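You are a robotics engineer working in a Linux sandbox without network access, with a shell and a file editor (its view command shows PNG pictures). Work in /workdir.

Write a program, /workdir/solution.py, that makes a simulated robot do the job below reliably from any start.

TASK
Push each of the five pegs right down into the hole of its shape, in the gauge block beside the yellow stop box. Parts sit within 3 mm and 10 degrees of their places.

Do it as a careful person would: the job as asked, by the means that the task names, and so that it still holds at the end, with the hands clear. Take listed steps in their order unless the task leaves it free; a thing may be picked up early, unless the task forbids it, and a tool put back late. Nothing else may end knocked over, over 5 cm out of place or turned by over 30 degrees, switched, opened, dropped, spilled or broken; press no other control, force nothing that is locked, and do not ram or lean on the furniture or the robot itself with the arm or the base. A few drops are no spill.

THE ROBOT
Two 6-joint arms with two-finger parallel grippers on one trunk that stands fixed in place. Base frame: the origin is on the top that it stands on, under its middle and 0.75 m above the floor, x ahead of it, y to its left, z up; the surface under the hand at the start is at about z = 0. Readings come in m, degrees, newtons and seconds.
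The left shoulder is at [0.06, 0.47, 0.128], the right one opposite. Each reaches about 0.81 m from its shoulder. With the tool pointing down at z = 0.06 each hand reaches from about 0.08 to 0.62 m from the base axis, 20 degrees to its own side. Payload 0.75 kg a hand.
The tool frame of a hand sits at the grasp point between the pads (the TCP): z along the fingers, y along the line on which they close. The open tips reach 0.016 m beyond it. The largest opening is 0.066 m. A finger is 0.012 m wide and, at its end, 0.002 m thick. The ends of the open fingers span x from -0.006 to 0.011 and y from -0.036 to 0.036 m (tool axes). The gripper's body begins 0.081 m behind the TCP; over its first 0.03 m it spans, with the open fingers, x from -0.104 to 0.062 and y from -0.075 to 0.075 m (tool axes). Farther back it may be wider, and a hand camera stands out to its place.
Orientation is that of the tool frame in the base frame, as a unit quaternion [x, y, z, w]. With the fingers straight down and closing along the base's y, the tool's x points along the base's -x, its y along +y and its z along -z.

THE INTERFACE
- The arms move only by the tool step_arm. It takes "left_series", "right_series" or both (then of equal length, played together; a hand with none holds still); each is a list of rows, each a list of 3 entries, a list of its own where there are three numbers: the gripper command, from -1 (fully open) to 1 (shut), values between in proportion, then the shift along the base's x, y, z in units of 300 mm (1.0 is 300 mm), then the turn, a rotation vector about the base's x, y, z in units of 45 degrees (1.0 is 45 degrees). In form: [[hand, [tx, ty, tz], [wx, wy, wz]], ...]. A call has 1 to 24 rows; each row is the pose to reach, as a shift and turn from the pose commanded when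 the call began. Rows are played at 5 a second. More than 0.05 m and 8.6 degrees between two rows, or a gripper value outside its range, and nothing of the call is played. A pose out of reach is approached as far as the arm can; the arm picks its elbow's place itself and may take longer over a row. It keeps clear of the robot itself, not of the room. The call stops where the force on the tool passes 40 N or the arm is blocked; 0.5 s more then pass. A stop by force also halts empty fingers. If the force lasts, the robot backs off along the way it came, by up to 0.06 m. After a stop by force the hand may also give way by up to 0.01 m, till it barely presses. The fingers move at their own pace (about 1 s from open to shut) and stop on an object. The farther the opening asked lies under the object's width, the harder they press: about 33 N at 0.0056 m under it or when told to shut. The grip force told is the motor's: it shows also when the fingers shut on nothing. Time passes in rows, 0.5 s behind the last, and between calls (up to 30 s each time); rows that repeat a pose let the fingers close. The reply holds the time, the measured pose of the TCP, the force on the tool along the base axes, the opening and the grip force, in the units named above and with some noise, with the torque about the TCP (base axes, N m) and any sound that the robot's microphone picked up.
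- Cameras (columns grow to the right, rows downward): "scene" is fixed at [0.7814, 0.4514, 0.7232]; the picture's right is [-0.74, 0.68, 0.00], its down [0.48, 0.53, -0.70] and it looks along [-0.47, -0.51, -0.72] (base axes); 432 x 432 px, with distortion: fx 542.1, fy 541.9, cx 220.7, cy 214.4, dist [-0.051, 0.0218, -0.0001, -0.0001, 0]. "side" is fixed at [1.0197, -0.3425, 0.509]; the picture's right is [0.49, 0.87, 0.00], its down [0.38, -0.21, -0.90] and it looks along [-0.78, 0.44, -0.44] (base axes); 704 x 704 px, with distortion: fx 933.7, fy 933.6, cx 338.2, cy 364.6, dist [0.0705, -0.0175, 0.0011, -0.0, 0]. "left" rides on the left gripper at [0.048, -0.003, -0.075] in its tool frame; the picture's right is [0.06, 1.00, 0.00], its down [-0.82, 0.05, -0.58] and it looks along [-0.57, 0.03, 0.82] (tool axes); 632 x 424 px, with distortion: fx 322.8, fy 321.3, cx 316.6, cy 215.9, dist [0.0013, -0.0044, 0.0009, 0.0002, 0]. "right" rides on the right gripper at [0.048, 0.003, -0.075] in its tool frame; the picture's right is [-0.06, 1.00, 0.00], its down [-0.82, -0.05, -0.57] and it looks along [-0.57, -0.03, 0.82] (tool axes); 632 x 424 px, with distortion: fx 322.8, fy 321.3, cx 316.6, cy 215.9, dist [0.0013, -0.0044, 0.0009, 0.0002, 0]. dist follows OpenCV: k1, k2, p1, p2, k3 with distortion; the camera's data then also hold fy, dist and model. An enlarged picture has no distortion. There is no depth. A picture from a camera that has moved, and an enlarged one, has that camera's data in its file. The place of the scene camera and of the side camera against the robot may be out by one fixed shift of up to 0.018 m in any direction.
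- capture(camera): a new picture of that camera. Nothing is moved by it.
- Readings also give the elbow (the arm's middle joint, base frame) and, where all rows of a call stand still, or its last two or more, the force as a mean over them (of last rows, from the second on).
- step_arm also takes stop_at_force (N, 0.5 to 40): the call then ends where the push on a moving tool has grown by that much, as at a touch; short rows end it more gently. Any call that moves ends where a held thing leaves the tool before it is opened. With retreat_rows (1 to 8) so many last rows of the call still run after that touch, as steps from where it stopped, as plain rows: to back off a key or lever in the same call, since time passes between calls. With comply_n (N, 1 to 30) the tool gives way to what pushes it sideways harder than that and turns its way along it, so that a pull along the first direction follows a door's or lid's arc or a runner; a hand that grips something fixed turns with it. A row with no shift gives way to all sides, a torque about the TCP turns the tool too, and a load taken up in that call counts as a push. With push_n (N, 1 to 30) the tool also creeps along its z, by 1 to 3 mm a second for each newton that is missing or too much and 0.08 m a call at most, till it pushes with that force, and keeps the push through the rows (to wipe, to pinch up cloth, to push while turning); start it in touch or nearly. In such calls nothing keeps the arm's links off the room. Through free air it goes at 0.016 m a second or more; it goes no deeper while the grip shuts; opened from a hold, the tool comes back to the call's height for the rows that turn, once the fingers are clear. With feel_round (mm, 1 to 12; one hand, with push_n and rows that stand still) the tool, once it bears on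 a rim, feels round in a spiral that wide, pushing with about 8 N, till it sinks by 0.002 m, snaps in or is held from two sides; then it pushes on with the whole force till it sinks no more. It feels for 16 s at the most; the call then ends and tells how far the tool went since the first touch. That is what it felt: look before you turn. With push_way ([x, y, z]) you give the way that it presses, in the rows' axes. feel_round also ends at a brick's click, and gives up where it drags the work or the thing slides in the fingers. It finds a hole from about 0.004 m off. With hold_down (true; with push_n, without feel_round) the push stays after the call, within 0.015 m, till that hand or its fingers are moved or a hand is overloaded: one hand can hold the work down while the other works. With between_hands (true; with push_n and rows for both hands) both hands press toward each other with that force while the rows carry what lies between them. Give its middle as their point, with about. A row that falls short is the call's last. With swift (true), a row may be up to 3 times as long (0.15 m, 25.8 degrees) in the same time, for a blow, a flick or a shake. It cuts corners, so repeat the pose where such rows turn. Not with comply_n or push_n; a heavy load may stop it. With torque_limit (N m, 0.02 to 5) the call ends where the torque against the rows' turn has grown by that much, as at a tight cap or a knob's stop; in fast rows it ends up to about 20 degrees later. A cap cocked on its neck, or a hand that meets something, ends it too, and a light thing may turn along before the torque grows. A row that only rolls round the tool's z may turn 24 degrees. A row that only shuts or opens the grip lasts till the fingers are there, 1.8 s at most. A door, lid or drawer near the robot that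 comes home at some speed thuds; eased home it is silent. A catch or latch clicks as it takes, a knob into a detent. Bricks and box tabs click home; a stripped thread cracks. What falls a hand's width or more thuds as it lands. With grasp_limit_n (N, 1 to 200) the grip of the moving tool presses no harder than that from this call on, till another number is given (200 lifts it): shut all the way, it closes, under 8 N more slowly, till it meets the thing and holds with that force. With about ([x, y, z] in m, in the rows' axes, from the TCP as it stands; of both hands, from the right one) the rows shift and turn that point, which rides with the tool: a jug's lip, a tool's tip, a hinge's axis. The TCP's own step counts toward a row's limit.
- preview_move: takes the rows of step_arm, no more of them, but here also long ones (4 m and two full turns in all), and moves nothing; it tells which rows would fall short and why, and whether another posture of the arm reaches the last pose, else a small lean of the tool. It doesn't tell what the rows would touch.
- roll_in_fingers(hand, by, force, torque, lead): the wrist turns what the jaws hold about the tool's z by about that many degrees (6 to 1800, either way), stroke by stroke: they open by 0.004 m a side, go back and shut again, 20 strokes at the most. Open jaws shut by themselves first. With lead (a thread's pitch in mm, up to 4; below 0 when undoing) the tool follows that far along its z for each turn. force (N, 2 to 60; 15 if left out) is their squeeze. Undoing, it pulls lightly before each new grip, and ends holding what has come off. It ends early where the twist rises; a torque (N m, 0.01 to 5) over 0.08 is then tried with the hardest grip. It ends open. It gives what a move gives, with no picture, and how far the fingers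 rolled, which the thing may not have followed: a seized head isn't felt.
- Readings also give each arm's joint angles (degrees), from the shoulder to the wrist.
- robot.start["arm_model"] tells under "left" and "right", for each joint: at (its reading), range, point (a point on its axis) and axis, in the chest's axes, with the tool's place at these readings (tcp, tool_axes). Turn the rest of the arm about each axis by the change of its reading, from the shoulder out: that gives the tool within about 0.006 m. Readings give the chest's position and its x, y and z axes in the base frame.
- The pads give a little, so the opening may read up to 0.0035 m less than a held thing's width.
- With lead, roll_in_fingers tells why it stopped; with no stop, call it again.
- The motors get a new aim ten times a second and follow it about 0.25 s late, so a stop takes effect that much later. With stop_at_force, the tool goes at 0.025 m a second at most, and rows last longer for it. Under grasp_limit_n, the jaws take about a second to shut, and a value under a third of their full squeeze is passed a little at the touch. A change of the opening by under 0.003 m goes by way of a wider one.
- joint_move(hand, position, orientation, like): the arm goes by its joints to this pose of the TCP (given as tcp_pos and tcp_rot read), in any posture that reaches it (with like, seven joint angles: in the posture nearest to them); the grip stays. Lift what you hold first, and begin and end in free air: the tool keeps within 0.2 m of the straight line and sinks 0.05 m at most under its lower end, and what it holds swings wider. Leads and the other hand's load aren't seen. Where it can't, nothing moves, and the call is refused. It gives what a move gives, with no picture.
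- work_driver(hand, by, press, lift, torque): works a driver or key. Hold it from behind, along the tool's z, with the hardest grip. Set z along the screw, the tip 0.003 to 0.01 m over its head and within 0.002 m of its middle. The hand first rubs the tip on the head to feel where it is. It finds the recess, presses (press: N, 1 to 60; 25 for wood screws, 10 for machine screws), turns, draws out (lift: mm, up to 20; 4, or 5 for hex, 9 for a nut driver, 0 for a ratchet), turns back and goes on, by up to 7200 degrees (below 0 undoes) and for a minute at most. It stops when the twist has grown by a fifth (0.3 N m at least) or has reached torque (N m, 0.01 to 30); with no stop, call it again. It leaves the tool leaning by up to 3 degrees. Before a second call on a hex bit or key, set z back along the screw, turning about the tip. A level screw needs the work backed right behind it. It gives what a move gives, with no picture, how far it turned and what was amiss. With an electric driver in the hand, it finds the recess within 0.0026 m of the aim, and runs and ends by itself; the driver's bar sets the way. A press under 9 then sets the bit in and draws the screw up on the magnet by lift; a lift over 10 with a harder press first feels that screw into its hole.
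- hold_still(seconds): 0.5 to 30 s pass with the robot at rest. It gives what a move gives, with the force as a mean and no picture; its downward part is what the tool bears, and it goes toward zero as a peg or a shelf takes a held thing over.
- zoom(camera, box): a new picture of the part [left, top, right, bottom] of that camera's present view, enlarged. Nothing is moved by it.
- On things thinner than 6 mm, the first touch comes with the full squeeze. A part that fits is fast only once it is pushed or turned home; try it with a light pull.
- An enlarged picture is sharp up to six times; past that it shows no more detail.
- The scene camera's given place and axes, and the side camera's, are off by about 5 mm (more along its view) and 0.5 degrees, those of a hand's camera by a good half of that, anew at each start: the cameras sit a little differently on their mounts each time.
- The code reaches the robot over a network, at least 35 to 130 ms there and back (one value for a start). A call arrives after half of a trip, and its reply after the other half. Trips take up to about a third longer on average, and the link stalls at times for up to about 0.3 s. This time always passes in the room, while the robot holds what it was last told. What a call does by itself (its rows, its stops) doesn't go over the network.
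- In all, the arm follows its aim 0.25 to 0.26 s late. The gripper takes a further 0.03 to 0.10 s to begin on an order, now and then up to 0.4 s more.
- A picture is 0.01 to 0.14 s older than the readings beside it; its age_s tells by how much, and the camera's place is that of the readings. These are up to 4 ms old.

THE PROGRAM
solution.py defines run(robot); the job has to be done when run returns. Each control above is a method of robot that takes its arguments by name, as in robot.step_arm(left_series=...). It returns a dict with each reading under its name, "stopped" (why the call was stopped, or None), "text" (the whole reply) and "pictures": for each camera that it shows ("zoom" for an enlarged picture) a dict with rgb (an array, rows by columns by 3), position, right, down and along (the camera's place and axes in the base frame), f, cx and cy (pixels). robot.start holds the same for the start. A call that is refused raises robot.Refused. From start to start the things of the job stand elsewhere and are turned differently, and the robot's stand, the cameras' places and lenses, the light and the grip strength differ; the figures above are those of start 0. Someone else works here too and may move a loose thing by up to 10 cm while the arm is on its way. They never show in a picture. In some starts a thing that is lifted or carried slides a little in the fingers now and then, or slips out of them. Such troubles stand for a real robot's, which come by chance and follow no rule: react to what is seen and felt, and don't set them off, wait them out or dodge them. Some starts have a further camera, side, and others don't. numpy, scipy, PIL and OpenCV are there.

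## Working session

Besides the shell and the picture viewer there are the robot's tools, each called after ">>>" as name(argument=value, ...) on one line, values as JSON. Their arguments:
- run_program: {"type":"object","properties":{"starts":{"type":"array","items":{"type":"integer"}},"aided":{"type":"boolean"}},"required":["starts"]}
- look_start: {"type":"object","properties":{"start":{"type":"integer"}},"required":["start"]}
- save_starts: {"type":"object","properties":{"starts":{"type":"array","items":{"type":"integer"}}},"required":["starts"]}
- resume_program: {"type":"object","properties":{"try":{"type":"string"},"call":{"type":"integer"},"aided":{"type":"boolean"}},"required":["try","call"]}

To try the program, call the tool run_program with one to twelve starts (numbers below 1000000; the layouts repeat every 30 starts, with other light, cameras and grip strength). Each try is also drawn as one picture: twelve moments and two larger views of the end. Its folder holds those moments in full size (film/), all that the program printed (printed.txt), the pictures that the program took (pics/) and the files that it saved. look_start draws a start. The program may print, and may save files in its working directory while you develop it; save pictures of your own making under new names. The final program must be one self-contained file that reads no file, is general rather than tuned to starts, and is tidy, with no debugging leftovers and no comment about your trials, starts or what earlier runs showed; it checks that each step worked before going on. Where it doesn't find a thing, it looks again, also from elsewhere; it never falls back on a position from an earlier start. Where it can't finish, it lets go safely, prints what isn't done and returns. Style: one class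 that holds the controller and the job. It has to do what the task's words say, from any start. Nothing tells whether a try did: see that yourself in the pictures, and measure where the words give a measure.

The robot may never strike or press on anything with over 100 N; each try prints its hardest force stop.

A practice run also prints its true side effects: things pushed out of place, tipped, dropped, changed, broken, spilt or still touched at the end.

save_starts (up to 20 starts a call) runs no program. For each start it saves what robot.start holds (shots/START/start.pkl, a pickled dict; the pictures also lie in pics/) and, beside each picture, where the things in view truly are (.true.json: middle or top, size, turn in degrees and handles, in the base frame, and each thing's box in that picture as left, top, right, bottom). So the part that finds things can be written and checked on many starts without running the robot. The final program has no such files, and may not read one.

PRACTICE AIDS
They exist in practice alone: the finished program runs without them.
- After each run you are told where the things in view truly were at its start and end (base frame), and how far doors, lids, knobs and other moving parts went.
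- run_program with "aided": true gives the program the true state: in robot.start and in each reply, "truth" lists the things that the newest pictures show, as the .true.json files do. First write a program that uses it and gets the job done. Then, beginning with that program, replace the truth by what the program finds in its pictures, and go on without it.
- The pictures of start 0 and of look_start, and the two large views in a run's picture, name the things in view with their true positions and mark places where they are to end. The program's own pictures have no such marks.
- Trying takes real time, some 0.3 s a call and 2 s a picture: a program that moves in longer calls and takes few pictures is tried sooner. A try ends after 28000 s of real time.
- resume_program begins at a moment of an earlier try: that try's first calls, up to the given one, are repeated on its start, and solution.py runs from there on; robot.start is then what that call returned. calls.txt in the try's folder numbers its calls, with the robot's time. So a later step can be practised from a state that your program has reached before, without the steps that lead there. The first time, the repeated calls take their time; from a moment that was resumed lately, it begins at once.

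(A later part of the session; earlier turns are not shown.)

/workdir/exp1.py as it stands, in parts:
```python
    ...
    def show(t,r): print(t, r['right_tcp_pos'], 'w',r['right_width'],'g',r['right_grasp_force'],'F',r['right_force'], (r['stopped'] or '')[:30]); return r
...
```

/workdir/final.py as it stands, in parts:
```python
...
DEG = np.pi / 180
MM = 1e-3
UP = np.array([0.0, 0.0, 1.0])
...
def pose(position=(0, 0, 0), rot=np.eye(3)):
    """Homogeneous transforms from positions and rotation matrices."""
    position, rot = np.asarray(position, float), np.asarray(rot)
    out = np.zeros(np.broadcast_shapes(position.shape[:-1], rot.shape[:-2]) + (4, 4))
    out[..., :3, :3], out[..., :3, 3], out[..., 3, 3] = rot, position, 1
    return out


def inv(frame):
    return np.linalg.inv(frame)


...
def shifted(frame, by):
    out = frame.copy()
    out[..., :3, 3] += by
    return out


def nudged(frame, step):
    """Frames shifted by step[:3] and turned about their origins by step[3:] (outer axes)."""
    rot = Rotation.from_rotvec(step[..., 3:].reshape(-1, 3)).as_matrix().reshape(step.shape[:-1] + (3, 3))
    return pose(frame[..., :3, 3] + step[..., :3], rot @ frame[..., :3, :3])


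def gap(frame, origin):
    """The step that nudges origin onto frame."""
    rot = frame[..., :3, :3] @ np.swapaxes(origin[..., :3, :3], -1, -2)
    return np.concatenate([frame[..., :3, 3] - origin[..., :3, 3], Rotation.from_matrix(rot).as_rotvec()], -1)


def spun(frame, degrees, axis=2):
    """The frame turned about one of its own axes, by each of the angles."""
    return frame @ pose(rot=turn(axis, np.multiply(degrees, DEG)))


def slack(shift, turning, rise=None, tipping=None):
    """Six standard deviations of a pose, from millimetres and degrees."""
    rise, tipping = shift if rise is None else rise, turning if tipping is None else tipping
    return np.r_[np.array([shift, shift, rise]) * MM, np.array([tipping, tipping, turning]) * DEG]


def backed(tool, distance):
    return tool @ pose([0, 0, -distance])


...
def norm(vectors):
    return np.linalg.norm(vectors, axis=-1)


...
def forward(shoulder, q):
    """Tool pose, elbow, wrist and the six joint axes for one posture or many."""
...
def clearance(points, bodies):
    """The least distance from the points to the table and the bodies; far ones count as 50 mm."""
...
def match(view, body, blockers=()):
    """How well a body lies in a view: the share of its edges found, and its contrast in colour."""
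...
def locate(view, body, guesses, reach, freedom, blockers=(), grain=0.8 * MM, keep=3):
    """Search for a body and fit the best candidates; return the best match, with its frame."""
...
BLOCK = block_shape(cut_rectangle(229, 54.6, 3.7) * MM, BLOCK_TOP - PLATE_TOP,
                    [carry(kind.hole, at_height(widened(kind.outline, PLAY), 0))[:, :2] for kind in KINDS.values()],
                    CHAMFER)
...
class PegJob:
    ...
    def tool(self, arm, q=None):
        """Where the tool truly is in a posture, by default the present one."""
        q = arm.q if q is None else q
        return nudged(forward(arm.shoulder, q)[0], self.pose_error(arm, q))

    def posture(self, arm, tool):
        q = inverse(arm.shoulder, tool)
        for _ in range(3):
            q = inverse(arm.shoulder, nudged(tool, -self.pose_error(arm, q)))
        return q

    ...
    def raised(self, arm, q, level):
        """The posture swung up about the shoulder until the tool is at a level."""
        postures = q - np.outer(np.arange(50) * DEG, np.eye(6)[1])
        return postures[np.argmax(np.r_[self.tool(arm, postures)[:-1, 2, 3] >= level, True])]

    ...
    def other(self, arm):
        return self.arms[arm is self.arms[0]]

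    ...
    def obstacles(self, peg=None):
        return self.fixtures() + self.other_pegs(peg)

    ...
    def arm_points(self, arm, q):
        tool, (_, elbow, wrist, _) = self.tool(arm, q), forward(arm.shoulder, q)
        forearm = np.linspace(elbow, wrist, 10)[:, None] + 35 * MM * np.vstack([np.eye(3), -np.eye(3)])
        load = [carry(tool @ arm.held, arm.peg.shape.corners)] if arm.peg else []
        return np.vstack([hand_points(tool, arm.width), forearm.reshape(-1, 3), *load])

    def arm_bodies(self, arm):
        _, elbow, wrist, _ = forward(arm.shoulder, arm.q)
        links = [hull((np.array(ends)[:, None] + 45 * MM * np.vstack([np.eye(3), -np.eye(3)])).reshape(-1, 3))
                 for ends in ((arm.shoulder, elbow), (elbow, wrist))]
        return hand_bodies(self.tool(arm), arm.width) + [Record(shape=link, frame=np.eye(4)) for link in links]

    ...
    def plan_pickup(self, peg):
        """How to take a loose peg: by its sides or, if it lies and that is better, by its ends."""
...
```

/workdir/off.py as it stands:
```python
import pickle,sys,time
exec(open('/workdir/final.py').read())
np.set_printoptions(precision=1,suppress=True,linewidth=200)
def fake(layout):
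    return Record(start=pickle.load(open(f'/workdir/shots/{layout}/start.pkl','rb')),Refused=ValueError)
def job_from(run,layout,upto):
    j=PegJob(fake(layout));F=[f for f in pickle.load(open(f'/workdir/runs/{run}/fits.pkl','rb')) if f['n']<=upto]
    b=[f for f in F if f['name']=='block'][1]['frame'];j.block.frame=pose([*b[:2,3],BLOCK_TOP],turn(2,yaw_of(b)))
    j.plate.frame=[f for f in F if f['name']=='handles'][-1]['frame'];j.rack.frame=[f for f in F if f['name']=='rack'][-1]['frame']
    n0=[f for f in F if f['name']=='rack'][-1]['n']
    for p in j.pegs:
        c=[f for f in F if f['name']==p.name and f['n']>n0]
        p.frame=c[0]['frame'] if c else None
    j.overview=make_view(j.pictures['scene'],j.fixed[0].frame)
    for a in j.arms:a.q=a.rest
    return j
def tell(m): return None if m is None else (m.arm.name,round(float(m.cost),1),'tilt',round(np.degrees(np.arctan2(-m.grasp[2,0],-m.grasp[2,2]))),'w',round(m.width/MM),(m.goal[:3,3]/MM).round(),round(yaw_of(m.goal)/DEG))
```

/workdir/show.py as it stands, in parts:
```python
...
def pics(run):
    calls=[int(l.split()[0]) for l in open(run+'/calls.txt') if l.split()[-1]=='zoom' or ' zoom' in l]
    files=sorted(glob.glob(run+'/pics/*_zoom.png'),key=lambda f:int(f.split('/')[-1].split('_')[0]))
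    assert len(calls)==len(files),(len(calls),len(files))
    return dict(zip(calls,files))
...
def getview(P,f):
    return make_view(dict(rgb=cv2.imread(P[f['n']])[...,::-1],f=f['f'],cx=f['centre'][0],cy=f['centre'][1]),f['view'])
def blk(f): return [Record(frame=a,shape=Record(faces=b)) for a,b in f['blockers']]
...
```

```bash
cd /workdir && grep -n "TROUBLE" -B22 -A14 runs/015_start253/dev.txt | cut -c1-170 | head -150
```

```text
24-    loc 19 hexag e0.93 c0.49 n135 [ 308.6 -195.5   -0.1    0.2    0.2   53.5] 0.6s
25- FOUND 19 hexagonal (array([ 309., -196.,   -0.]), 0)
26-    loc 21 half- e0.90 c0.61 n109 [219.3  13.5   0.   -0.1  -0.2   3.2] 0.7s
27- FOUND 21 half-round (array([219.,  14.,   0.]), 0)
28-    loc 23 flat e0.85 c0.83 n86 [271.3 -45.3   4.1   0.    0.   89.5] 0.6s
29- FOUND 23 flat (array([271., -45.,   4.]), 0)
30- > fetch 23 33.9 flat
31- PLAN flat left direct cost 1.7 tilt 30 w 28 [546.  53.  44.] 0.1s
32- TAKE 23 flat left cost 1.7 w 28 lean 0 tool z [0.5, -0.0, -0.87] [271. -45.  32.]
33-   mv 25 l miss [ 0.6 -1.  -1.1 -0.   0.4 -0. ] q [-80.  48.  50.  28.  76. -85.] w65.9 
34-    loc 26 flat e0.88 c0.97 n166 [-0.8  0.4 -0.2 -0.1  0.   0.8] 0.4s
35-   mv 27 l miss [ 0.6  1.5 -0.7  0.2  0.1 -0. ] q [-79.  50.  54.  29.  71. -87.] w43.9 
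36-    loc 28 flat e0.87 c0.96 n122 [-0.   0.5  0.  -0.1  1.   0.2] 0.4s
37-   mv 29 l miss [-1.2  0.1 -2.4  0.3  0.2 -0.2] q [-79.  50.  54.  28.  71. -86.] w43.9 
38-   mv 30 l miss [ 0.5 -0.8 -0.4 -0.2 -0.2  0.3] q [-78.  50.  53.  29.  71. -87.] w43.9 
39-   mv 31 l miss [-0.6  2.   1.5  0.3 -0.   0.2] q [-77.  52.  55.  29.  68. -87.] w43.9 
40-   mv 32 l miss [ 1.5  1.5 -1.6  0.3  0.3 -0.2] q [-77.  52.  55.  29.  67. -86.] w43.9 
41-   mv 33 l miss [ 0.3  0.5 -1.   0.2  0.1 -0.1] q [-77.  52.  54.  29.  67. -87.] w43.9 
42-    loc 34 flat e0.93 c0.91 n120 [-0.5  0.3  0.1 -0.   0.1 -0.3] 0.3s
43-   mv 35 l miss [ 0.3 -0.2 -0.7  0.2 -0.   0.2] q [-77.  52.  54.  29.  68. -87.] w43.9 
44- GRIP 36 w 27.1
45-   mv 37 l miss [-0.4  1.1 -6.5  0.7  0.2 -0.1] q [-77.  50.  49.  27.  75. -82.] w0.0 
46: TROUBLE 37 the flat peg slipped out of the fingers
47- > retreat 37 58.3 left
48-  !! 38 step_arm stopped in row 1 (left hand): the held thing left the tool; the commanded pose is now the measured one ['stopped in row 1 (left hand): the held thing 
49: TROUBLE 38 the left arm was stopped: stopped in row 1 (left hand): the held thing left the tool; the commanded pose is now the measured one
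50- > retreat 38 59.1 right
51- > survey 38 59.1
52-   mv 39 l miss [-0.3  0.8 -3.   0.7  0.2  0.4] q [-77.  43.  48.  27.  76. -82.] w0.0 {'free': False}
53-   mv 42 l miss [-3.5  0.8  3.6  0.5 -1.1  0.2] q [  7. -16. 100.   0.  95.   7.] w0.0 
54-    loc 43 block e0.91 c0.73 n524 [ 0.3 -0.  -0.4  0.1  0.   0. ] 0.9s
55-    loc 44 rack e0.98 c0.61 n187 [ 0.  0.  0. -0.  0. -0.] 0.9s
56-    loc 45 trian e0.92 c0.51 n112 [ 0.   0.  -0.  -0.  -0.   0.4] 0.6s
57- FOUND 45 triangular (array([ 220., -142.,   -0.]), 0)
58-    loc 46 squar e0.84 c0.63 n113 [-0.   0.  -0.   0.  -0.   0.1] 0.6s
59- FOUND 46 square (array([213.,  80.,   0.]), 0)
60-    loc 47 hexag e0.92 c0.48 n135 [-0.1  0.   0.  -0.  -0.   0.5] 0.6s
61- FOUND 47 hexagonal (array([ 308., -195.,   -0.]), 0)
62-    loc 48 half- e0.90 c0.61 n109 [ 0.  0. -0.  0. -0.  0.] 0.7s
63- FOUND 48 half-round (array([219.,  14.,   0.]), 0)
--
136-    joint 89 blo e0.83 n291 | 90 blo e0.82 n54 | 89 fla e0.88 n70 | 90 fla e0.00 n0
137-  TIP [ 0.3 -0.  -7.5  0.5 -0.6 -0.3] held [-1.3 -0.7 -0.4  2.1 -1.6  1.2]
138- > push_home 90 133.7 right left
139-   mv 91 r miss [ 0.7  0.9  2.8  0.3 -0.1  0.1] q [ 41.  62.  39.  29.  34. -38.] w10.8 {'push': 6}
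140-    loc 92 flat e0.87 c0.72 n54 [-0.   0.1 -0.1  1.2 -0.5 -0.4] 0.3s
141-    loc 92 block e0.84 c0.34 n343 [-0.4  0.2  0.  -0.  -0.   0. ] 1.0s
142-    loc 93 block e0.89 c0.54 n47 [ 0.7 -0.4 -0.8 -0.3 -0.  -0.4] 0.6s
143-    loc 93 flat e0.00 c0.00 n0 [0. 0. 0. 0. 0. 0.] 0.1s
144-    joint 92 blo e0.84 n343 | 93 blo e0.86 n32 | 92 fla e0.84 n55 | 93 fla e0.00 n0
145-  TIP [  1.    1.  -16.4   1.4  -0.4  -0.4] held [-2.  -0.5 -1.   2.4 -2.7  1.7]
146- > coax 93 138.6 right
147-   mv 94 r miss [ 0.3 -0.4  5.5  0.1 -0.2 -0.2] q [ 42.  62.  38.  27.  36. -36.] w10.8 {'free': False}
148-   mv 95 r miss [ 1.2  0.4  2.9  0.5 -0.2 -0.2] q [ 42.  63.  38.  28.  36. -37.] w10.8 {'push': 12}
149-    loc 96 flat e0.85 c0.71 n54 [ 0.2  0.9  0.2  2.7 -1.1  0. ] 0.3s
150-    loc 96 block e0.83 c0.32 n363 [ 0.3  0.2 -0.2  0.1 -0.1 -0. ] 0.9s
151-    loc 97 block e0.90 c0.55 n47 [ 0.7 -0.1 -0.6  0.   0.1 -0.4] 0.4s
152-    loc 97 flat e0.00 c0.00 n0 [0. 0. 0. 0. 0. 0.] 0.1s
153-    joint 96 blo e0.83 n363 | 97 blo e0.90 n43 | 96 fla e0.83 n56 | 97 fla e0.00 n0
154-  TIP [  1.5   1.8 -15.5   2.9  -1.2  -0.1] held [-3.7 -0.3 -1.   2.1 -5.4  2. ]
155- > coax 97 147.7 right
156-   mv 98 r miss [ 0.6  0.3  5.5  0.5 -0.1 -0.4] q [ 42.  64.  33.  23.  40. -32.] w10.8 {'free': False}
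157-  !! 99 step_arm stopped in row 7 (right hand): the force on the tool passed its limit at 40 N (the readings are from after the stop); the commanded pose is now the m
158: TROUBLE 99 the right arm was stopped: stopped in row 7 (right hand): the force on the tool passed its limit at 40 N (the readings are from after the stop); the comma
159- > retreat 99 156.7 left
160- > retreat 99 156.7 right
161-   mv 101 r miss [-0.6  1.  -7.  -0.5  0.  -0.2] q [ 42.  65.  20.  17.  52. -25.] w10.8 {'free': False}
162- > deliver 101 160.2 right
163-    loc 102 flat e0.57 c0.52 n93 [-0.  -0.4  1.8  0.4 -0.7  1. ] 0.2s
164-    loc 102 flat e0.86 c1.00 n79 [-0.4 -1.   9.9 -2.2  0.9  0.9] 0.3s
165- PLAN flat right direct cost 5.6 tilt 49 w 11 [546.  53.  44.] 0.0s
166- > insert 102 160.2 right
167-   mv 103 r miss [-1.1  1.7 -2.7 -0.1  0.1  0. ] q [ 42.  66.  20.  17.  52. -25.] w10.8 {'free': False}
168-   mv 105 r miss [ 0.3  0.8 -3.4 -0.1  0.3  0.2] q [ 42.  62.  29.  22.  44. -29.] w10.8 
169-   mv 106 l miss [ 1.  -1.4 -1.2 -0.   0.2  0. ] q [-46.  23.  89.  10.  36. -22.] w65.8 
170-    loc 107 flat e0.87 c1.00 n79 [ 0.1  0.1  0.1  0.7 -0.3  0.1] 0.2s
171-    loc 107 block e0.85 c0.37 n195 [ 0.1  1.3 -0.9  0.1  0.1  0.2] 0.6s
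172-    loc 108 block e0.79 c0.51 n245 [-2.6  0.3  2.8  1.   0.7 -0. ] 0.6s
--
474-    loc 258 half- e0.89 c1.00 n107 [0.7 0.2 0.3 0.4 0.3 0.1] 0.4s
475- SEAT 258 half-round scene True 18.3
476-    loc 259 block e0.93 c0.64 n129 [-0.9 -0.3  0.9 -0.8 -0.8 -0.7] 0.4s
477-    loc 259 flat e0.78 c1.00 n109 [ 0.  -0.1  1.5  0.4  0.2  0.4] 0.4s
478- SEAT 259 flat scene True 16.0
479-    loc 260 block e0.86 c0.37 n93 [-0.7  2.1 -0.8  0.1 -0.3  0. ] 0.5s
480-    loc 260 flat e0.80 c0.96 n112 [-0.1 -0.  -2.1 -0.1  0.2  0. ] 0.4s
481- SEAT 260 flat side True 18.1
482- > fetch 260 414.5 square
483- PLAN square left direct cost 0.0 tilt 15 w 20 [492. 174.  44.] 0.1s
484- TAKE 260 square left cost 0.0 w 20 lean 0 tool z [0.12, -0.23, -0.97] [213.  80.  28.]
485-   mv 261 l miss [ 2.7  0.8  0.  -0.2  0.   0.5] q [-68.  15.  96.  -0.  52.  -7.] w65.4 
486-    loc 262 squar e0.86 c0.82 n129 [ 1.6 -0.9 -0.8 -0.4 -0.2 -1.3] 0.5s
487-   mv 263 l miss [-0.4 -1.2  1.3 -0.2  0.   0.3] q [-68.  19.  99.  -1.  45.  -6.] w35.4 
488-    loc 264 squar e0.90 c0.96 n133 [ 0.1 -0.3  0.5 -0.1 -0.2  0.9] 0.4s
489-   mv 265 l miss [ 1.4  0.5  0.4  0.3 -0.1 -0.1] q [-68.  20.  99.   0.  45.  -7.] w35.4 
490-   mv 266 l miss [-0.4 -0.9  1.3 -0.2  0.   0.1] q [-68.  20.  99.  -0.  44.  -7.] w35.4 
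491-   mv 267 l miss [ 0.6 -0.8 -0.1  0.  -0.3  0.2] q [-68.  24. 100.   1.  40.  -7.] w35.4 
492-    loc 268 squar e0.93 c1.00 n128 [ 0.1 -0.7 -0.  -0.2  0.  -0.3] 0.4s
493-   mv 269 l miss [-0.2 -0.2  1.3 -0.1 -0.1 -0.1] q [-68.  23. 100.  -0.  40.  -6.] w35.4 
494- GRIP 270 w 19.2
495-  !! 271 step_arm stopped in row 7 (left hand): the held thing left the tool; the commanded pose is now the measured one ['stopped in row 7 (left hand): the held thin
496: TROUBLE 271 the left arm was stopped: stopped in row 7 (left hand): the held thing left the tool; the commanded pose is now the measured one
497- > retreat 271 438.6 right
498- > retreat 271 438.6 left
499-   mv 273 l miss [-1.3 -1.2 -1.9  0.   0.1 -0.1] q [-69.  13.  90.   0.  60.  -6.] w0.0 {'free': False}
500- > survey 273 441.6
501-   mv 274 l miss [-1.1 -0.4  0.1  0.1 -0.1 -0.3] q [-69.  12.  90.   0.  60.  -6.] w66.1 {'free': False}
502-   mv 276 l miss [-3.   0.4  2.   0.  -1.1 -0. ] q [  8. -16. 100.  -0.  95.   8.] w66.1 
503-    loc 277 block e0.93 c0.68 n354 [-0.1 -0.1 -0.3 -0.3 -0.6 -0.4] 0.7s
504-    loc 278 rack e0.98 c0.61 n188 [0. 0. 0. 0. 0. 0.] 0.9s
505-    loc 279 trian e0.92 c0.52 n112 [ 0.   0.  -0.   0.  -0.   0.4] 0.7s
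506- FOUND 279 triangular (array([ 219., -142.,   -0.]), 0)
507-    loc 280 squar e0.84 c0.63 n113 [ -1.3  -0.3 -61.7   0.    0.3   0.4] 0.7s
508- FOUND 280 square (array([213.,  80.,   0.]), 0)
509-    loc 281 block e0.88 c0.63 n237 [ 0.9  0.1 -2.1 -0.4 -0.6 -0.6] 0.5s
510-    loc 281 hexag e0.86 c1.00 n110 [ 0.  -0.   0.4  0.2  0.3  0.1] 0.4s
```

```bash
cd /workdir && grep -n "TROUBLE" -B12 -A1 runs/015_start347/dev.txt | cut -c1-150 | head -90; grep -n "FOUND.*\(flat\|half\)" runs/015_start347/dev.txt; sed -n 63,136p runs/015_start253/dev.txt | grep -v "    loc" | cut -c1-150
```

```text
24-    loc 20 hexag e0.88 c0.82 n139 [ 188.3 -130.7    0.1    0.2    0.2   51.1] 0.5s
25- FOUND 20 hexagonal (array([ 188., -131.,    0.]), 0)
26-    loc 22 half- e0.89 c0.51 n132 [201.5 -42.9   0.1  -0.    0.   69.7] 0.7s
27- FOUND 22 half-round (array([201., -43.,   0.]), 0)
28-    loc 24 flat e0.80 c1.00 n105 [253.3 -59.1   4.3   0.1   0.   90.6] 0.6s
29- FOUND 24 flat (array([253., -59.,   4.]), 0)
30- > fetch 24 36.0 flat
31- PLAN flat left direct cost 1.3 tilt 40 w 12 [663. 158.  44.] 0.1s
32- TAKE 24 flat left cost 1.3 w 12 lean 0 tool z [0.01, -0.64, -0.77] [253. -59.  32.]
33-   mv 25 l miss [-2.6  0.4  1.5  0.  -0.  -0.2] q [-62.  28.  89. -34.  32.  51.] w66.0 
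34-    loc 26 flat e0.45 c-0.01 n132 [-9.5  5.5  9.4 -0.8  0.   2.1] 0.4s
35- GRIP 26 w 66.0
36: TROUBLE 26 the flat peg is not where it was
37- > retreat 26 44.9 left
--
53-    loc 36 hexag e0.87 c0.82 n139 [-0.  -0.  -0.   0.  -0.  -0.1] 0.5s
54- FOUND 36 hexagonal (array([ 188., -131.,    0.]), 0)
55-    loc 37 half- e0.88 c0.51 n132 [-0.  -0.1 -0.  -0.   0.   0.1] 0.6s
56- FOUND 37 half-round (array([201., -43.,   0.]), 0)
57-    loc 38 flat e0.81 c1.00 n105 [ 0.  -0.  -0.  -0.  -0.   0.5] 0.6s
58- FOUND 38 flat (array([253., -59.,   4.]), 0)
59- > fetch 38 64.6 flat
60- PLAN flat left direct cost 5.3 tilt 40 w 12 [663. 158.  44.] 0.1s
61- TAKE 38 flat left cost 5.3 w 12 lean 0 tool z [0.01, -0.64, -0.77] [253. -59.  32.]
62-   mv 39 l miss [-1.4 -1.   1.7 -0.1 -0.2 -0.1] q [-63.  28.  89. -34.  31.  51.] w66.0 
63-    loc 40 flat e0.51 c-0.00 n154 [-10.2  -2.4  -2.3   2.1   0.2   4.3] 0.4s
64- GRIP 40 w 66.0
65: TROUBLE 40 the flat peg is not where it was
66- > retreat 40 73.0 left
--
82-    loc 50 hexag e0.87 c0.82 n139 [ 0.  0. -0. -0.  0.  0.] 0.6s
83- FOUND 50 hexagonal (array([ 188., -131.,    0.]), 0)
84-    loc 51 half- e0.88 c0.51 n132 [-0.  -0.   0.   0.  -0.   0.1] 0.6s
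85- FOUND 51 half-round (array([201., -43.,   0.]), 0)
86-    loc 52 flat e0.81 c1.00 n105 [ 0.  0. -0.  0. -0. -0.] 0.6s
87- FOUND 52 flat (array([253., -59.,   4.]), 0)
88- > fetch 52 92.8 flat
89- PLAN flat left direct cost 6.3 tilt -40 w 12 [663. 158.  44.] 0.1s
90- TAKE 52 flat left cost 6.3 w 12 lean 0 tool z [0.01, -0.64, -0.77] [253. -59.  32.]
91-   mv 53 l miss [ 2.  -0.6  2.1 -0.2 -0.1  0.1] q [ -62.   27.   90.  -35.   31. -128.] w66.0 
92-    loc 54 flat e0.78 c1.00 n125 [21.4 13.3 -1.9  0.7  3.1  1.2] 0.5s
93- GRIP 54 w 66.0
94: TROUBLE 54 the flat peg may have been moved
95- > retreat 54 101.6 left
--
111-    loc 64 hexag e0.87 c0.82 n139 [ 0. -0. -0. -0. -0.  0.] 0.6s
112- FOUND 64 hexagonal (array([ 188., -131.,    0.]), 0)
113-    loc 65 half- e0.89 c0.51 n132 [-0.  0.  0. -0.  0.  0.] 0.7s
114- FOUND 65 half-round (array([201., -43.,   0.]), 0)
115-    loc 66 flat e0.82 c1.00 n105 [-0.   0.1  0.   0.   0.  -0.9] 0.7s
116- FOUND 66 flat (array([253., -59.,   4.]), 0)
117- > fetch 66 121.9 half-round
118- PLAN half-round left direct cost 6.0 tilt 45 w 28 [620. 149.  44.] 0.3s
119- TAKE 66 half-round left cost 6.0 w 28 lean 0 tool z [-0.03, -0.71, -0.71] [201. -43.  28.]
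120-   mv 68 l miss [ 0.5  1.5 -1.4  0.2  0.1  0.1] q [-66.  22. 102. -53.  23.  69.] w66.0 
121-    loc 69 half- e0.84 c0.94 n100 [20.4 13.1 -2.4  1.1  3.5  0.3] 0.4s
122- GRIP 69 w 66.0
123: TROUBLE 69 the half-round peg may have been moved
124- > retreat 69 132.4 left
27: FOUND 22 half-round (array([201., -43.,   0.]), 0)
29: FOUND 24 flat (array([253., -59.,   4.]), 0)
56: FOUND 37 half-round (array([201., -43.,   0.]), 0)
58: FOUND 38 flat (array([253., -59.,   4.]), 0)
85: FOUND 51 half-round (array([201., -43.,   0.]), 0)
87: FOUND 52 flat (array([253., -59.,   4.]), 0)
114: FOUND 65 half-round (array([201., -43.,   0.]), 0)
116: FOUND 66 flat (array([253., -59.,   4.]), 0)
143: FOUND 81 half-round (array([201., -43.,   0.]), 0)
145: FOUND 82 flat (array([253., -59.,   4.]), 0)
189: FOUND 115 half-round (array([410.,  55.,  32.]), 0)
191: FOUND 116 flat (array([253., -59.,   4.]), 0)
292: FOUND 165 flat (array([253., -59.,   4.]), 0)
385: FOUND 219 flat (array([253., -59.,   4.]), 0)
477: FOUND 269 flat (array([253., -59.,   4.]), 0)
592: FOUND 323 flat (array([253., -59.,   4.]), 0)
641: FOUND 356 flat (array([411.,  50.,  32.]), 0)
 FOUND 48 half-round (array([219.,  14.,   0.]), 0)
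 FOUND 49 flat (array([267., -47.,   4.]), 0)
 > fetch 49 67.9 flat
 PLAN flat right direct cost 3.1 tilt 50 w 12 [546.  53.  44.] 0.1s
 TAKE 49 flat right cost 3.1 w 12 lean 0 tool z [-0.0, 0.77, -0.64] [267. -47.  32.]
   mv 51 r miss [ 1.2 -0.  -2.  -0.4 -0.3  0.2] q [  45.   15.  114.   74.   35. -104.] w65.9 
   mv 53 r miss [ 1.4 -0.2  0.6  0.  -0.1  0. ] q [  47.   20.  114.   81.   31. -110.] w27.9 
   mv 55 r miss [ 0.6  0.3 -0.3 -0.1 -0.1  0.2] q [  48.   21.  114.   83.   31. -112.] w27.9 
   mv 56 r miss [-0.7  0.6 -0.7 -0.1 -0.1  0.1] q [  50.   26.  111.   88.   29. -116.] w27.9 
   mv 58 r miss [-1.8  1.3 -1.5  0.1  0.1  0.2] q [  50.   26.  111.   91.   29. -119.] w27.9 
   mv 59 r miss [ 0.5 -0.3 -1.5 -0.   0.  -0. ] q [  50.   26.  111.   91.   29. -118.] w27.9 
 GRIP 60 w 10.8
   mv 61 r miss [-0.7 -3.2 -1.7 -0.4  0.  -0.4] q [ 50.  18. 108.  70.  31. -95.] w10.8 
 > deliver 62 91.7 right
 PLAN flat right direct cost 0.1 tilt 52 w 11 [546.  53.  44.] 0.0s
 > insert 63 91.7 right
   mv 64 r miss [-0.7 -1.2 -3.9 -0.1  0.5  0.4] q [ 42.  57.  36.  22.  39. -29.] w10.8 
   mv 65 l miss [ 1.3 -0.7  1.2 -0.2 -0.2 -0.1] q [-47.  23.  86.  11.  40. -24.] w0.0 
    joint 66 blo e0.89 n113 | 67 blo e0.89 n51 | 66 fla e0.85 n97 | 67 fla e0.00 n0
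  TIP [-0.1 -2.4 42.5 -0.4 -0.3 -0.9] held [ 0.1 -0.2  0.8  0.7  1.   0.6]
   mv 68 r miss [-4.2  0.2 -5.3 -0.2  0.5  0.2] q [ 42.  59.  40.  27.  35. -34.] w10.8 
   mv 69 r miss [-2.5 -0.  -2.6 -0.2  0.4 -0.1] q [ 42.  59.  40.  26.  35. -34.] w10.8 
   mv 70 r miss [-0.8  1.3 -0.  -0.2  0.3  0.1] q [ 42.  59.  38.  26.  36. -33.] w10.8 
    joint 71 blo e0.83 n236 | 72 blo e0.69 n48 | 71 fla e0.85 n97 | 72 fla e0.00 n0
  TIP [-0.4  1.1 14.6 -0.7  1.1 -0.2] held [ 0.  -0.3  0.6  0.7  0.7  0.5]
   mv 73 r miss [ 0.1 -0.3 -6.7 -0.2  0.6 -0.1] q [ 42.  59.  42.  29.  32. -37.] w10.8 
   mv 74 r miss [-0.6 -0.7 -7.1 -0.5  0.5 -0.1] q [ 42.  59.  42.  29.  32. -37.] w10.8 
   mv 75 r miss [ 0.   1.3 -1.9  0.1  0.   0.1] q [ 42.  59.  42.  29.  32. -37.] w10.8 
   mv 76 r miss [-0.5 -1.5 -4.9 -0.6  0.2 -0.1] q [ 42.  59.  42.  28.  32. -37.] w10.8 
   mv 77 r miss [-0.8 -1.  -2.9 -0.5  0.2 -0. ] q [ 42.  59.  42.  29.  32. -37.] w10.8 
    joint 78 blo e0.83 n248 | 79 blo e0.66 n86 | 78 fla e0.82 n94 | 79 fla e0.00 n0
  TIP [-0.1 -0.7  0.6 -0.8  0.3 -1.2] held [-0.  -0.7  1.4  1.8  0.9  1.1]
   mv 80 r miss [-1.   0.9  0.1 -0.1  0.2  0.1] q [ 41.  59.  42.  31.  32. -40.] w10.8 
   mv 81 r miss [-0.6 -0.2 -0.7 -0.1  0.2  0.1] q [ 41.  59.  42.  32.  32. -40.] w10.8 
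   mv 82 r miss [-0.  -0.4  3.7  0.3  0.2  0. ] q [ 41.  59.  43.  33.  31. -42.] w10.8 {'free': False}
    joint 83 blo e0.83 n240 | 84 blo e0.89 n48 | 83 fla e0.84 n79 | 84 fla e0.00 n0
  TIP [-0.6 -1.2 -3.6  0.3  0.2 -0.2] held [ 0.5 -0.6  0.7  1.9  1.1  1.2]
 > coax 84 120.4 right
   mv 85 r miss [ 0.4 -0.1  2.4  0.3 -0.3  0.1] q [ 41.  59.  43.  33.  31. -42.] w10.8 {'free': False}
    joint 86 blo e0.83 n315 | 87 blo e0.89 n47 | 86 fla e0.84 n78 | 87 fla e0.00 n0
  TIP [ 0.3  0.1 -3.   1.9 -1.3  0.7] held [-0.4 -0.6 -0.4  1.8 -1.   0.8]
 > coax 87 127.0 right
   mv 88 r miss [-0.3 -0.4 -1.3 -0.1 -0.3  0.2] q [ 42.  60.  40.  29.  34. -37.] w10.8 {'free': False}
    joint 89 blo e0.83 n291 | 90 blo e0.82 n54 | 89 fla e0.88 n70 | 90 fla e0.00 n0
```

```bash
cd /workdir && python3 show.py 015_start253 2 560 81 82 92 93
```

```text
Traceback (most recent call last):
  File "/workdir/show.py", line 20, in <module>
    mont([shown(run,abs(int(n)),plain=int(n)<0) for n in sys.argv[4:]],int(sys.argv[2]),int(sys.argv[3]))
          ~~~~~^^^^^^^^^^^^^^^^^^^^^^^^^^^^^^^^
  File "/workdir/show.py", line 15, in shown
    if not F or plain: return cv2.resize(cv2.imread(P[n]),None,fx=k,fy=k,interpolation=cv2.INTER_CUBIC)
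                                                    ~^^^
KeyError: 81
```

```bash
cd /workdir && sed -n 1,22p runs/015_start347/dev.txt | cut -c1-150; sed -n 37,50p runs/015_start347/dev.txt | cut -c1-150; grep -c "calibrate" runs/0{09,10,14,15}*/dev.txt; python3 show.py 015_start347 2 560 9 26 40 54
```

```text
 > survey 2 4.5
    loc 3 block e0.96 c0.85 n524 [577.1 138.2  39.5   0.    0.1  12.9] 3.4s
    loc 4 block e0.90 c0.95 n524 [577.2 138.9  40.8   0.1   0.2  12.8] 0.7s
 > calibrate 4 4.5 scene
    loc 5 block e0.93 c0.95 n524 [ -0.1   0.1 -14.   -0.1   1.1  -0.1] 1.0s
 > calibrate 5 4.5 side
    loc 6 block e0.87 c0.50 n464 [19.1  9.9  4.1  0.6  0.  -0.5] 0.9s
    loc 7 handl e0.74 c0.42 n196 [382.3 139.3  -0.2   0.    0.1  -3. ] 0.6s
    loc 7 rack e0.95 c0.70 n194 [254.2 -59.    0.2   0.    0.   89.6] 0.8s
 > calibrate 7 4.5 left
   mv 8 l miss [ 1.  -0.1 -0.7 -0.2 -0.2  0.1] q [-34.  41.  57.   1.  71.  -4.] w66.0 
    loc 9 finge e0.97 c0.80 n120 [-1.1  0.1  0.8 -0.  -0.1  0. ] 0.2s
    loc 9 block e0.49 c0.32 n429 [ 4.3 23.5 11.4  4.2  5.8  2.4] 1.0s
   mv 10 l miss [-2.8  0.4  4.8  0.  -1.3 -0.2] q [  8. -16. 100.  -0.  95.   8.] w66.0 
 > calibrate 10 23.3 right
   mv 12 r miss [-0.4  0.2 -1.4 -0.  -0.2 -0.1] q [54. 44. 40. -3. 76.  9.] w65.5 
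    loc 13 finge e0.96 c0.76 n119 [-1.6 -0.   4.3  0.1 -0.   0. ] 0.2s
    loc 13 block e0.88 c0.41 n458 [25.2  0.1 -0.5 -1.2  0.4 -0.4] 1.3s
   mv 14 r miss [-1.9  1.2  4.5 -0.2 -1.2  0.3] q [ -7. -16. 100.  -0.  95.  -7.] w65.5 
    loc 16 trian e0.81 c0.94 n105 [ 253.  -109.4    4.3   -0.1   -0.1   90.1] 0.4s
 FOUND 16 triangular (array([ 253., -109.,    4.]), 0)
    loc 18 squar e0.85 c0.47 n128 [319.8 -42.4   0.   -0.1   0.2  42.1] 0.5s
 > retreat 26 44.9 left
   mv 27 l miss [-0.9  0.8 -3.9  0.4  0.1 -0.2] q [-61.  21.  90. -30.  38.  48.] w66.0 {'free': False}
 > retreat 27 47.2 right
 > survey 27 47.2
   mv 28 l miss [-1.   1.3  2.   0.4 -0.7  0.4] q [  7. -15. 100.   0.  95.   7.] w66.0 
    loc 29 block e0.90 c0.95 n524 [-0.   0.1  1.   0.1  0.5 -0.1] 0.9s
    loc 30 rack e0.95 c0.70 n194 [ 0. -0.  0. -0.  0.  0.] 0.8s
 > calibrate 30 51.9 left
   mv 31 l miss [-0.4  0.1  0.1 -0.2 -0.1  0.2] q [-34.  41.  57.   1.  72.  -4.] w66.0 
    loc 32 finge e0.97 c0.79 n120 [-0.   0.   0.  -0.  -0.1 -0. ] 0.2s
    loc 32 block e0.35 c0.28 n507 [-14.4   4.2  -8.    0.2  -0.6   6.8] 1.1s
   mv 33 l miss [-1.6 -1.3  1.4 -0.1 -0.4 -0.1] q [  7. -15. 100.  -0.  95.   7.] w66.0 
    loc 34 trian e0.81 c0.94 n105 [-0.   0.  -0.   0.   0.  -0.1] 0.6s
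 FOUND 34 triangular (array([ 253., -109.,    4.]), 0)
runs/009_start30/dev.txt:4
runs/009_start36/dev.txt:4
runs/009_start37/dev.txt:4
runs/009_start46/dev.txt:4
runs/009_start50/dev.txt:4
runs/009_start58/dev.txt:4
runs/010_start40/dev.txt:4
runs/010_start41/dev.txt:8
runs/010_start59/dev.txt:4
runs/010_start67/dev.txt:4
runs/010_start80/dev.txt:4
runs/010_start88/dev.txt:4
runs/014_start58/dev.txt:4
runs/014_start61/dev.txt:5
runs/014_start62/dev.txt:4
runs/014_start64/dev.txt:4
runs/015_start125/dev.txt:4
runs/015_start158/dev.txt:4
runs/015_start189/dev.txt:9
runs/015_start222/dev.txt:4
runs/015_start253/dev.txt:4
runs/015_start284/dev.txt:4
runs/015_start315/dev.txt:4
runs/015_start347/dev.txt:9
```

View /workdir/v/m.png

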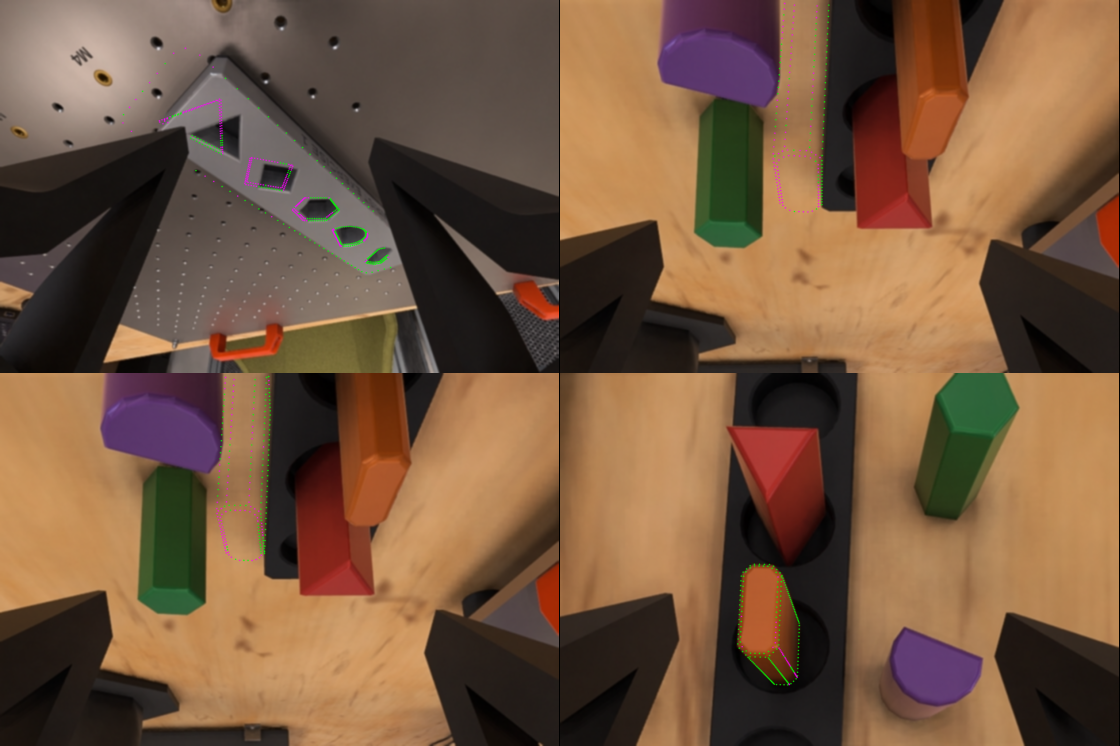

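```bash
cd /workdir && for r in 010_start41 015_start189 015_start347 014_start61; do echo $r; grep -A3 "calibrate" runs/$r/dev.txt | grep "calibrate\|block" | cut -c1-110; done
```

```text
010_start41
 > calibrate 4 4.4 scene
    loc 5 block e0.93 c0.82 n524 [ 0.8 -0.2  0.2 -0.6 -0.6 -0. ] 1.1s
 > calibrate 5 4.4 side
    loc 6 block e0.32 c0.13 n417 [-4.6 -0.2 -3.1 -0.6  0.8 -1. ] 0.9s
 > calibrate 7 4.4 left
    loc 9 block e0.84 c0.65 n488 [-1.7 -3.7  1.2  1.2 -0.2  3. ] 0.9s
 > calibrate 10 22.2 right
    loc 12 block e0.88 c0.43 n409 [-2.9  2.1  6.7  0.3 -2.3 -0.5] 1.3s
 > calibrate 76 124.0 side
    loc 77 block e0.49 c0.18 n384 [-5.3  2.  -1.7 -0.4  0.4 -0.9] 1.0s
 > calibrate 127 201.3 side
    loc 128 block e0.43 c0.26 n331 [-4.6  0.4 -2.4 -0.1  0.2 -0.5] 1.1s
 > calibrate 188 309.4 side
    loc 189 block e0.52 c0.29 n274 [-5.6  2.3 -1.5 -0.6  0.4 -0.8] 1.0s
 > calibrate 237 389.9 side
    loc 238 block e0.62 c0.42 n184 [-3.1 -3.4 -4.1  0.4 -0.3  0.4] 1.0s
015_start189
 > calibrate 4 4.4 scene
    loc 5 block e0.93 c0.96 n524 [ 0.   0.1 -9.7  0.6 -0.3  0.1] 1.1s
 > calibrate 5 4.4 side
    loc 6 block e0.41 c0.11 n410 [12.2  6.4  2.1  0.2 -0.4  0.4] 1.0s
 > calibrate 7 4.4 left
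    loc 9 block e0.87 c0.51 n286 [ 4.6 15.2 -1.4  0.5  0.4  3. ] 0.9s
 > calibrate 10 22.8 right
    loc 13 block e0.83 c0.37 n445 [ 1.3  8.5 -1.  -2.1 -0.3  1.9] 1.2s
 > calibrate 69 114.1 side
    loc 70 block e0.24 c0.18 n380 [ 34.9  48.4 -21.5   4.1   3.8  -3.8] 1.1s
    loc 72 block e0.87 c0.92 n313 [ 0.  -0.1 -1.3 -0.1  0.1  0. ] 0.7s
 > calibrate 122 207.2 side
    loc 123 block e0.25 c0.20 n377 [ 34.3  48.5 -21.    5.    3.4  -3.8] 1.2s
    loc 125 block e0.89 c0.83 n249 [ 0.1  0.  -0.9 -0.2  1.1 -0.1] 0.6s
 > calibrate 183 319.9 side
    loc 184 block e0.21 c0.19 n381 [ 32.8  48.3 -20.1   4.    2.3  -3.3] 1.1s
    loc 186 block e0.90 c0.77 n151 [ 0.2  0.  -1.2  0.   1.7 -0.2] 0.5s
 > calibrate 240 409.8 side
    loc 241 block e0.27 c0.20 n185 [ 4.4  1.2  4.6 -0.9 -1.   2.7] 1.0s
    loc 243 block e0.95 c0.64 n79 [ 0.5 -0.4 -4.5  0.1  1.1 -0.1] 0.5s
 > calibrate 292 498.9 side
    loc 293 block e0.29 c0.13 n237 [ 9.2  8.5  3.6 -0.6 -0.5 -0.7] 1.2s
    loc 295 block e0.92 c0.66 n100 [ 0.8 -0.6 -5.  -0.4  0.9  0. ] 0.6s
015_start347
 > calibrate 4 4.5 scene
    loc 5 block e0.93 c0.95 n524 [ -0.1   0.1 -14.   -0.1   1.1  -0.1] 1.0s
 > calibrate 5 4.5 side
    loc 6 block e0.87 c0.50 n464 [19.1  9.9  4.1  0.6  0.  -0.5] 0.9s
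 > calibrate 7 4.5 left
    loc 9 block e0.49 c0.32 n429 [ 4.3 23.5 11.4  4.2  5.8  2.4] 1.0s
 > calibrate 10 23.3 right
    loc 13 block e0.88 c0.41 n458 [25.2  0.1 -0.5 -1.2  0.4 -0.4] 1.3s
 > calibrate 30 51.9 left
    loc 32 block e0.35 c0.28 n507 [-14.4   4.2  -8.    0.2  -0.6   6.8] 1.1s
 > calibrate 44 80.0 left
    loc 46 block e0.34 c0.28 n508 [-13.5   4.   -9.   -0.1  -0.9   6.7] 1.1s
 > calibrate 58 109.2 left
    loc 60 block e0.44 c0.30 n431 [ 3.8 23.5 11.2  3.9  5.8  2.2] 1.1s
 > calibrate 74 140.8 left
    loc 76 block e0.34 c0.29 n506 [-14.6   4.5  -8.3  -0.1  -0.5   6.8] 1.6s
 > calibrate 108 215.1 left
    loc 110 block e0.85 c0.61 n447 [ 4.3 -9.4 -0.8  0.1  1.5 -0.3] 1.2s
014_start61
 > calibrate 4 4.8 scene
    loc 5 block e0.93 c0.88 n524 [-0.4 -0.2 -1.   0.2  0.7  0.2] 1.0s
 > calibrate 5 4.8 side
    loc 6 block e0.29 c0.04 n472 [ 4.3 -1.9  4.8 -0.6  0.7 -0.3] 0.7s
 > calibrate 7 4.8 left
    loc 9 block e0.87 c0.73 n512 [ -0.8 -12.6   1.2   0.6  -0.8   0.6] 1.2s
 > calibrate 10 24.3 right
    loc 12 block e0.92 c0.75 n504 [-10.5   6.8  18.1   4.7   1.5   0.9] 1.3s
 > calibrate 52 88.2 side
    loc 53 block e0.59 c0.25 n473 [ 2.3  0.3  6.3 -0.1 -0.2  0.6] 0.9s
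```

```bash
cd /workdir && cat > t34.py <<'E'
from off import *
j=job_from('015_start222',12,24)
peg=j.pegs[0]; m=j.plan_pickup(peg); print(tell(m))
arm=m.arm; goal=j.posture(arm, shifted(backed(m.start@m.grasp, 55 * MM), UP * 15 * MM))
ob=j.obstacles(None)+j.arm_bodies(j.other(arm))
print(goal/DEG)
for level in (0.13,0.17,0.21,0.26,0.32):
    up,over=j.raised(arm,arm.q,level),j.raised(arm,goal,level)
    R=np.array([[clearance(j.arm_points(arm,q),[b]) for b in ob] for q in np.linspace(up,over,20)])/MM
    print(level,R.min(0).round(),R.min(1).argmin())
print([round(clearance(j.arm_points(arm,goal),[b])/MM) for b in ob])
print(j.tool(j.other(arm))[:3,3], forward(arm.shoulder,goal)[1:3])
E
python3 t34.py; grep -n "PLAN\|TAKE" runs/015_start222/dev.txt | cut -c1-140
```

```text
('left', 2.3, 'tilt', 40, 'w', 25, array([604., 211.,  44.]), 82)
[-85.7  53.4  46.5  35.   55.6 -61.1]
0.13 [50. 50.  6. 50. 50. 50. 50. 50. 50. 50. 50. 50. 50. 50. 50. 50. 50. 50. 50. 50.] 19
0.17 [50. 50.  8. 50. 50. 50. 50. 50. 50. 50. 50. 50. 50. 50. 50. 50. 50. 50. 50. 50.] 19
0.21 [50. 50. -0. 50. 50. 50. 50. 50. 50. 50. 50. 50. 50. 50. 50. 50. 50. 50. 50. 50.] 19
0.26 [ 50.  50. -10.  50.  50.  50.  50.  50.  50.  50.  50.  50.  50.  50.  50.  50.  50.  50.  50.  50.] 19
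0.32 [ 50.  50. -11.  50.  50.  50.  50.  50.  50.  50.  50.  50.  50.  50.  50.  50.  50.  50.  50.  50.] 19
[50, 50, 7, 50, 50, 50, 50, 39, 50, 50, 50, 50, 50, 50, 50, 50, 50, 50, 50, 50]
[ 0.3 -0.5  0.2] (array([0.1, 0.2, 0.3]), array([ 0.1, -0.1,  0.3]))
31: PLAN triangular left direct cost 2.0 tilt 35 w 25 [604. 211.  44.] 0.2s
32: TAKE 23 triangular left cost 2.0 w 25 lean 0 tool z [0.45, -0.36, -0.82] [ 227. -176.   27.]
51: PLAN triangular left direct cost 5.5 tilt -35 w 25 [604. 211.  44.] 0.3s
52: TAKE 30 triangular left cost 5.5 w 25 lean 0 tool z [0.45, -0.36, -0.82] [ 227. -176.   27.]
71: PLAN triangular left direct cost 5.8 tilt 35 w 25 [604. 211.  44.] 0.3s
72: TAKE 37 triangular left cost 5.8 w 25 lean 0 tool z [0.45, -0.36, -0.82] [ 227. -176.   27.]
91: PLAN square left direct cost 0.1 tilt 15 w 20 [572. 181.  44.] 0.1s
92: TAKE 44 square left cost 0.1 w 20 lean 0 tool z [0.21, -0.15, -0.97] [232.  71.  27.]
112: PLAN square left direct cost 0.0 tilt 15 w 19 [572. 181.  44.] 0.0s
203: PLAN hexagonal right staged cost 2.3 tilt 15 w 23 [200. 110.   0.] 16.7s
204: TAKE 108 hexagonal right cost 2.3 w 23 lean 0 tool z [0.23, 0.12, -0.97] [ 304. -251.   27.]
219: PLAN hexagonal right staged cost 2.2 tilt 15 w 22 [200. 110.   0.] 18.9s
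244: PLAN hexagonal left direct cost 0.2 tilt 15 w 23 [539. 151.  44.] 0.2s
245: TAKE 138 hexagonal left cost 0.2 w 23 lean 0 tool z [0.05, -0.25, -0.97] [201. 114.  27.]
261: PLAN hexagonal left direct cost 0.2 tilt 15 w 22 [539. 151.  44.] 0.0s
333: PLAN half-round left direct cost 0.3 tilt 10 w 20 [507. 122.  44.] 0.1s
334: TAKE 182 half-round left cost 0.3 w 20 lean 0 tool z [-0.06, -0.17, -0.98] [242. -23.  27.]
355: PLAN half-round left direct cost 0.2 tilt 10 w 19 [507. 122.  44.] 0.0s
436: PLAN flat left direct cost 0.1 tilt 15 w 12 [474.  92.  44.] 0.1s
437: TAKE 242 flat left cost 0.1 w 12 lean 0 tool z [-0.03, -0.26, -0.97] [300. -43.  32.]
463: PLAN flat left direct cost 0.1 tilt 15 w 11 [474.  92.  44.] 0.0s
538: PLAN triangular right staged cost 2.8 tilt 15 w 25 [200.  20.   0.] 31.7s
539: TAKE 300 triangular right cost 2.8 w 25 lean 0 tool z [0.04, 0.25, -0.97] [ 227. -176.   27.]
554: PLAN triangular right staged cost 2.7 tilt 15 w 24 [200.  20.   0.] 29.1s
588: PLAN triangular left direct cost 0.7 tilt 20 w 25 [604. 211.  44.] 0.3s
589: TAKE 334 triangular left cost 0.7 w 25 lean 0 tool z [0.0, -0.34, -0.94] [201.  23.  28.]
607: PLAN triangular left direct cost 0.8 tilt 20 w 24 [604. 211.  44.] 0.0s
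```

```bash
cd /workdir && cat > t35.py <<'E'
from off import *
import show,glob
cases=[]
for run in sorted(glob.glob('runs/009*')+glob.glob('runs/010*')+glob.glob('runs/014*')+glob.glob('runs/015*')):
    F=pickle.load(open(run+'/fits.pkl','rb'));P=show.pics(run)
    ns=[f['n'] for f in F if f['name']=='fingers']
    for f in F:
        if f['name']=='block' and f['n'] in ns:
            v=show.getview(P,f); b=Record(shape=BLOCK,colour=None,frame=f['frame']); bl=show.blk(f)
            if match(v,b,bl).edges>0.7: cases.append((run,f['n'],v,f['frame'],bl))
print(len(cases))
def A(v,b,bl): return locate(v,b,spun(b.frame,(-5,-2.5,0,2.5,5)),60*MM,slack(10,3),bl)
def B(v,b,bl): return locate(v,b,spun(b.frame,(-5,-2.5,0,2.5,5)),60*MM,slack(10,3),bl,grain=2*MM,keep=6)
G=np.random.default_rng(0).normal(size=(80,6))*slack(14,3)
def C(v,b,bl): return locate(v,b,nudged(b.frame,G),40*MM,slack(10,3),bl,grain=1.5*MM,keep=6)
H=np.array([[x,y,z,0,0,a] for x,y,z,a in product((-20,0,20),(-20,0,20),(-15,0,15),(-5,0,5))])*slack(1,1)
def D(v,b,bl): return locate(v,b,nudged(b.frame,H),35*MM,slack(10,3),bl,grain=1.5*MM,keep=6)
rng=np.random.default_rng(int(sys.argv[1]));res={k:[] for k in 'ABCD'};T={k:0 for k in res}
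for run,n,v,fr,bl in cases:
    e=rng.normal(size=6)*slack(14,2.5)
    tcp=v.frame@pose([0,0,.09]); E=nudged(tcp,e)@inv(tcp)
    b=Record(shape=BLOCK,colour=None,frame=E@fr)
    for k in res:
        t=time.time();f=globals()[k](v,b,bl);T[k]+=time.time()-t
        res[k].append(f.edges>0.55 and norm(gap(f.frame,fr)[:3])<8*MM)
        if f.edges>0.55 and not res[k][-1]: print('false',k,run,n,f.edges,gap(f.frame,fr)/slack(1,1))
print({k:(np.mean(r).round(2),round(T[k]/len(r),1)) for k,r in res.items()})
E
export OMP_NUM_THREADS=1 OPENBLAS_NUM_THREADS=1; (python3 t35.py 1 > /tmp/a1 2>&1 &  python3 t35.py 2 > /tmp/a2 2>&1; wait); cat /tmp/a1 /tmp/a2
```

```text
48
false B runs/009_start37 9 0.5557207592485668 [-10.53   7.23   9.74   2.22   1.39  -1.31]
false C runs/015_start284 12 0.8564499907652124 [ 5.19  4.6  -4.59  1.1  -0.68  0.97]
false A runs/015_start347 13 0.8864262163613121 [ 7.4   6.41 -6.39  1.26 -1.06 -0.87]
false B runs/015_start347 13 0.8865118944511993 [ 7.4   6.42 -6.39  1.25 -1.07 -0.87]
false C runs/015_start347 13 0.8841359786496273 [ 12.54  10.76 -10.75   0.66  -2.24  -1.62]
false D runs/015_start347 13 0.8856447611924456 [ 6.67  5.82 -5.77  1.12 -0.93 -0.72]
{'A': (np.float64(0.94), 1.3), 'B': (np.float64(0.94), 1.0), 'C': (np.float64(0.96), 1.6), 'D': (np.float64(0.98), 1.5)}
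48
false A runs/009_start58 12 0.5664195444832382 [ -8.56 -50.64   7.12  -2.19   2.37  -2.71]
false B runs/009_start58 12 0.8673056647249899 [-6.59 -5.45  5.32 -1.45  1.4  -1.74]
false A runs/015_start347 110 0.7676656798415874 [ 5.96 -3.86 -6.6  -2.   -2.75  1.75]
false B runs/015_start347 110 0.7730513506141447 [ 5.62 -3.64 -6.23 -1.99 -2.61  1.63]
{'A': (np.float64(0.88), 1.3), 'B': (np.float64(0.88), 0.9), 'C': (np.float64(0.98), 1.6), 'D': (np.float64(1.0), 1.5)}
```

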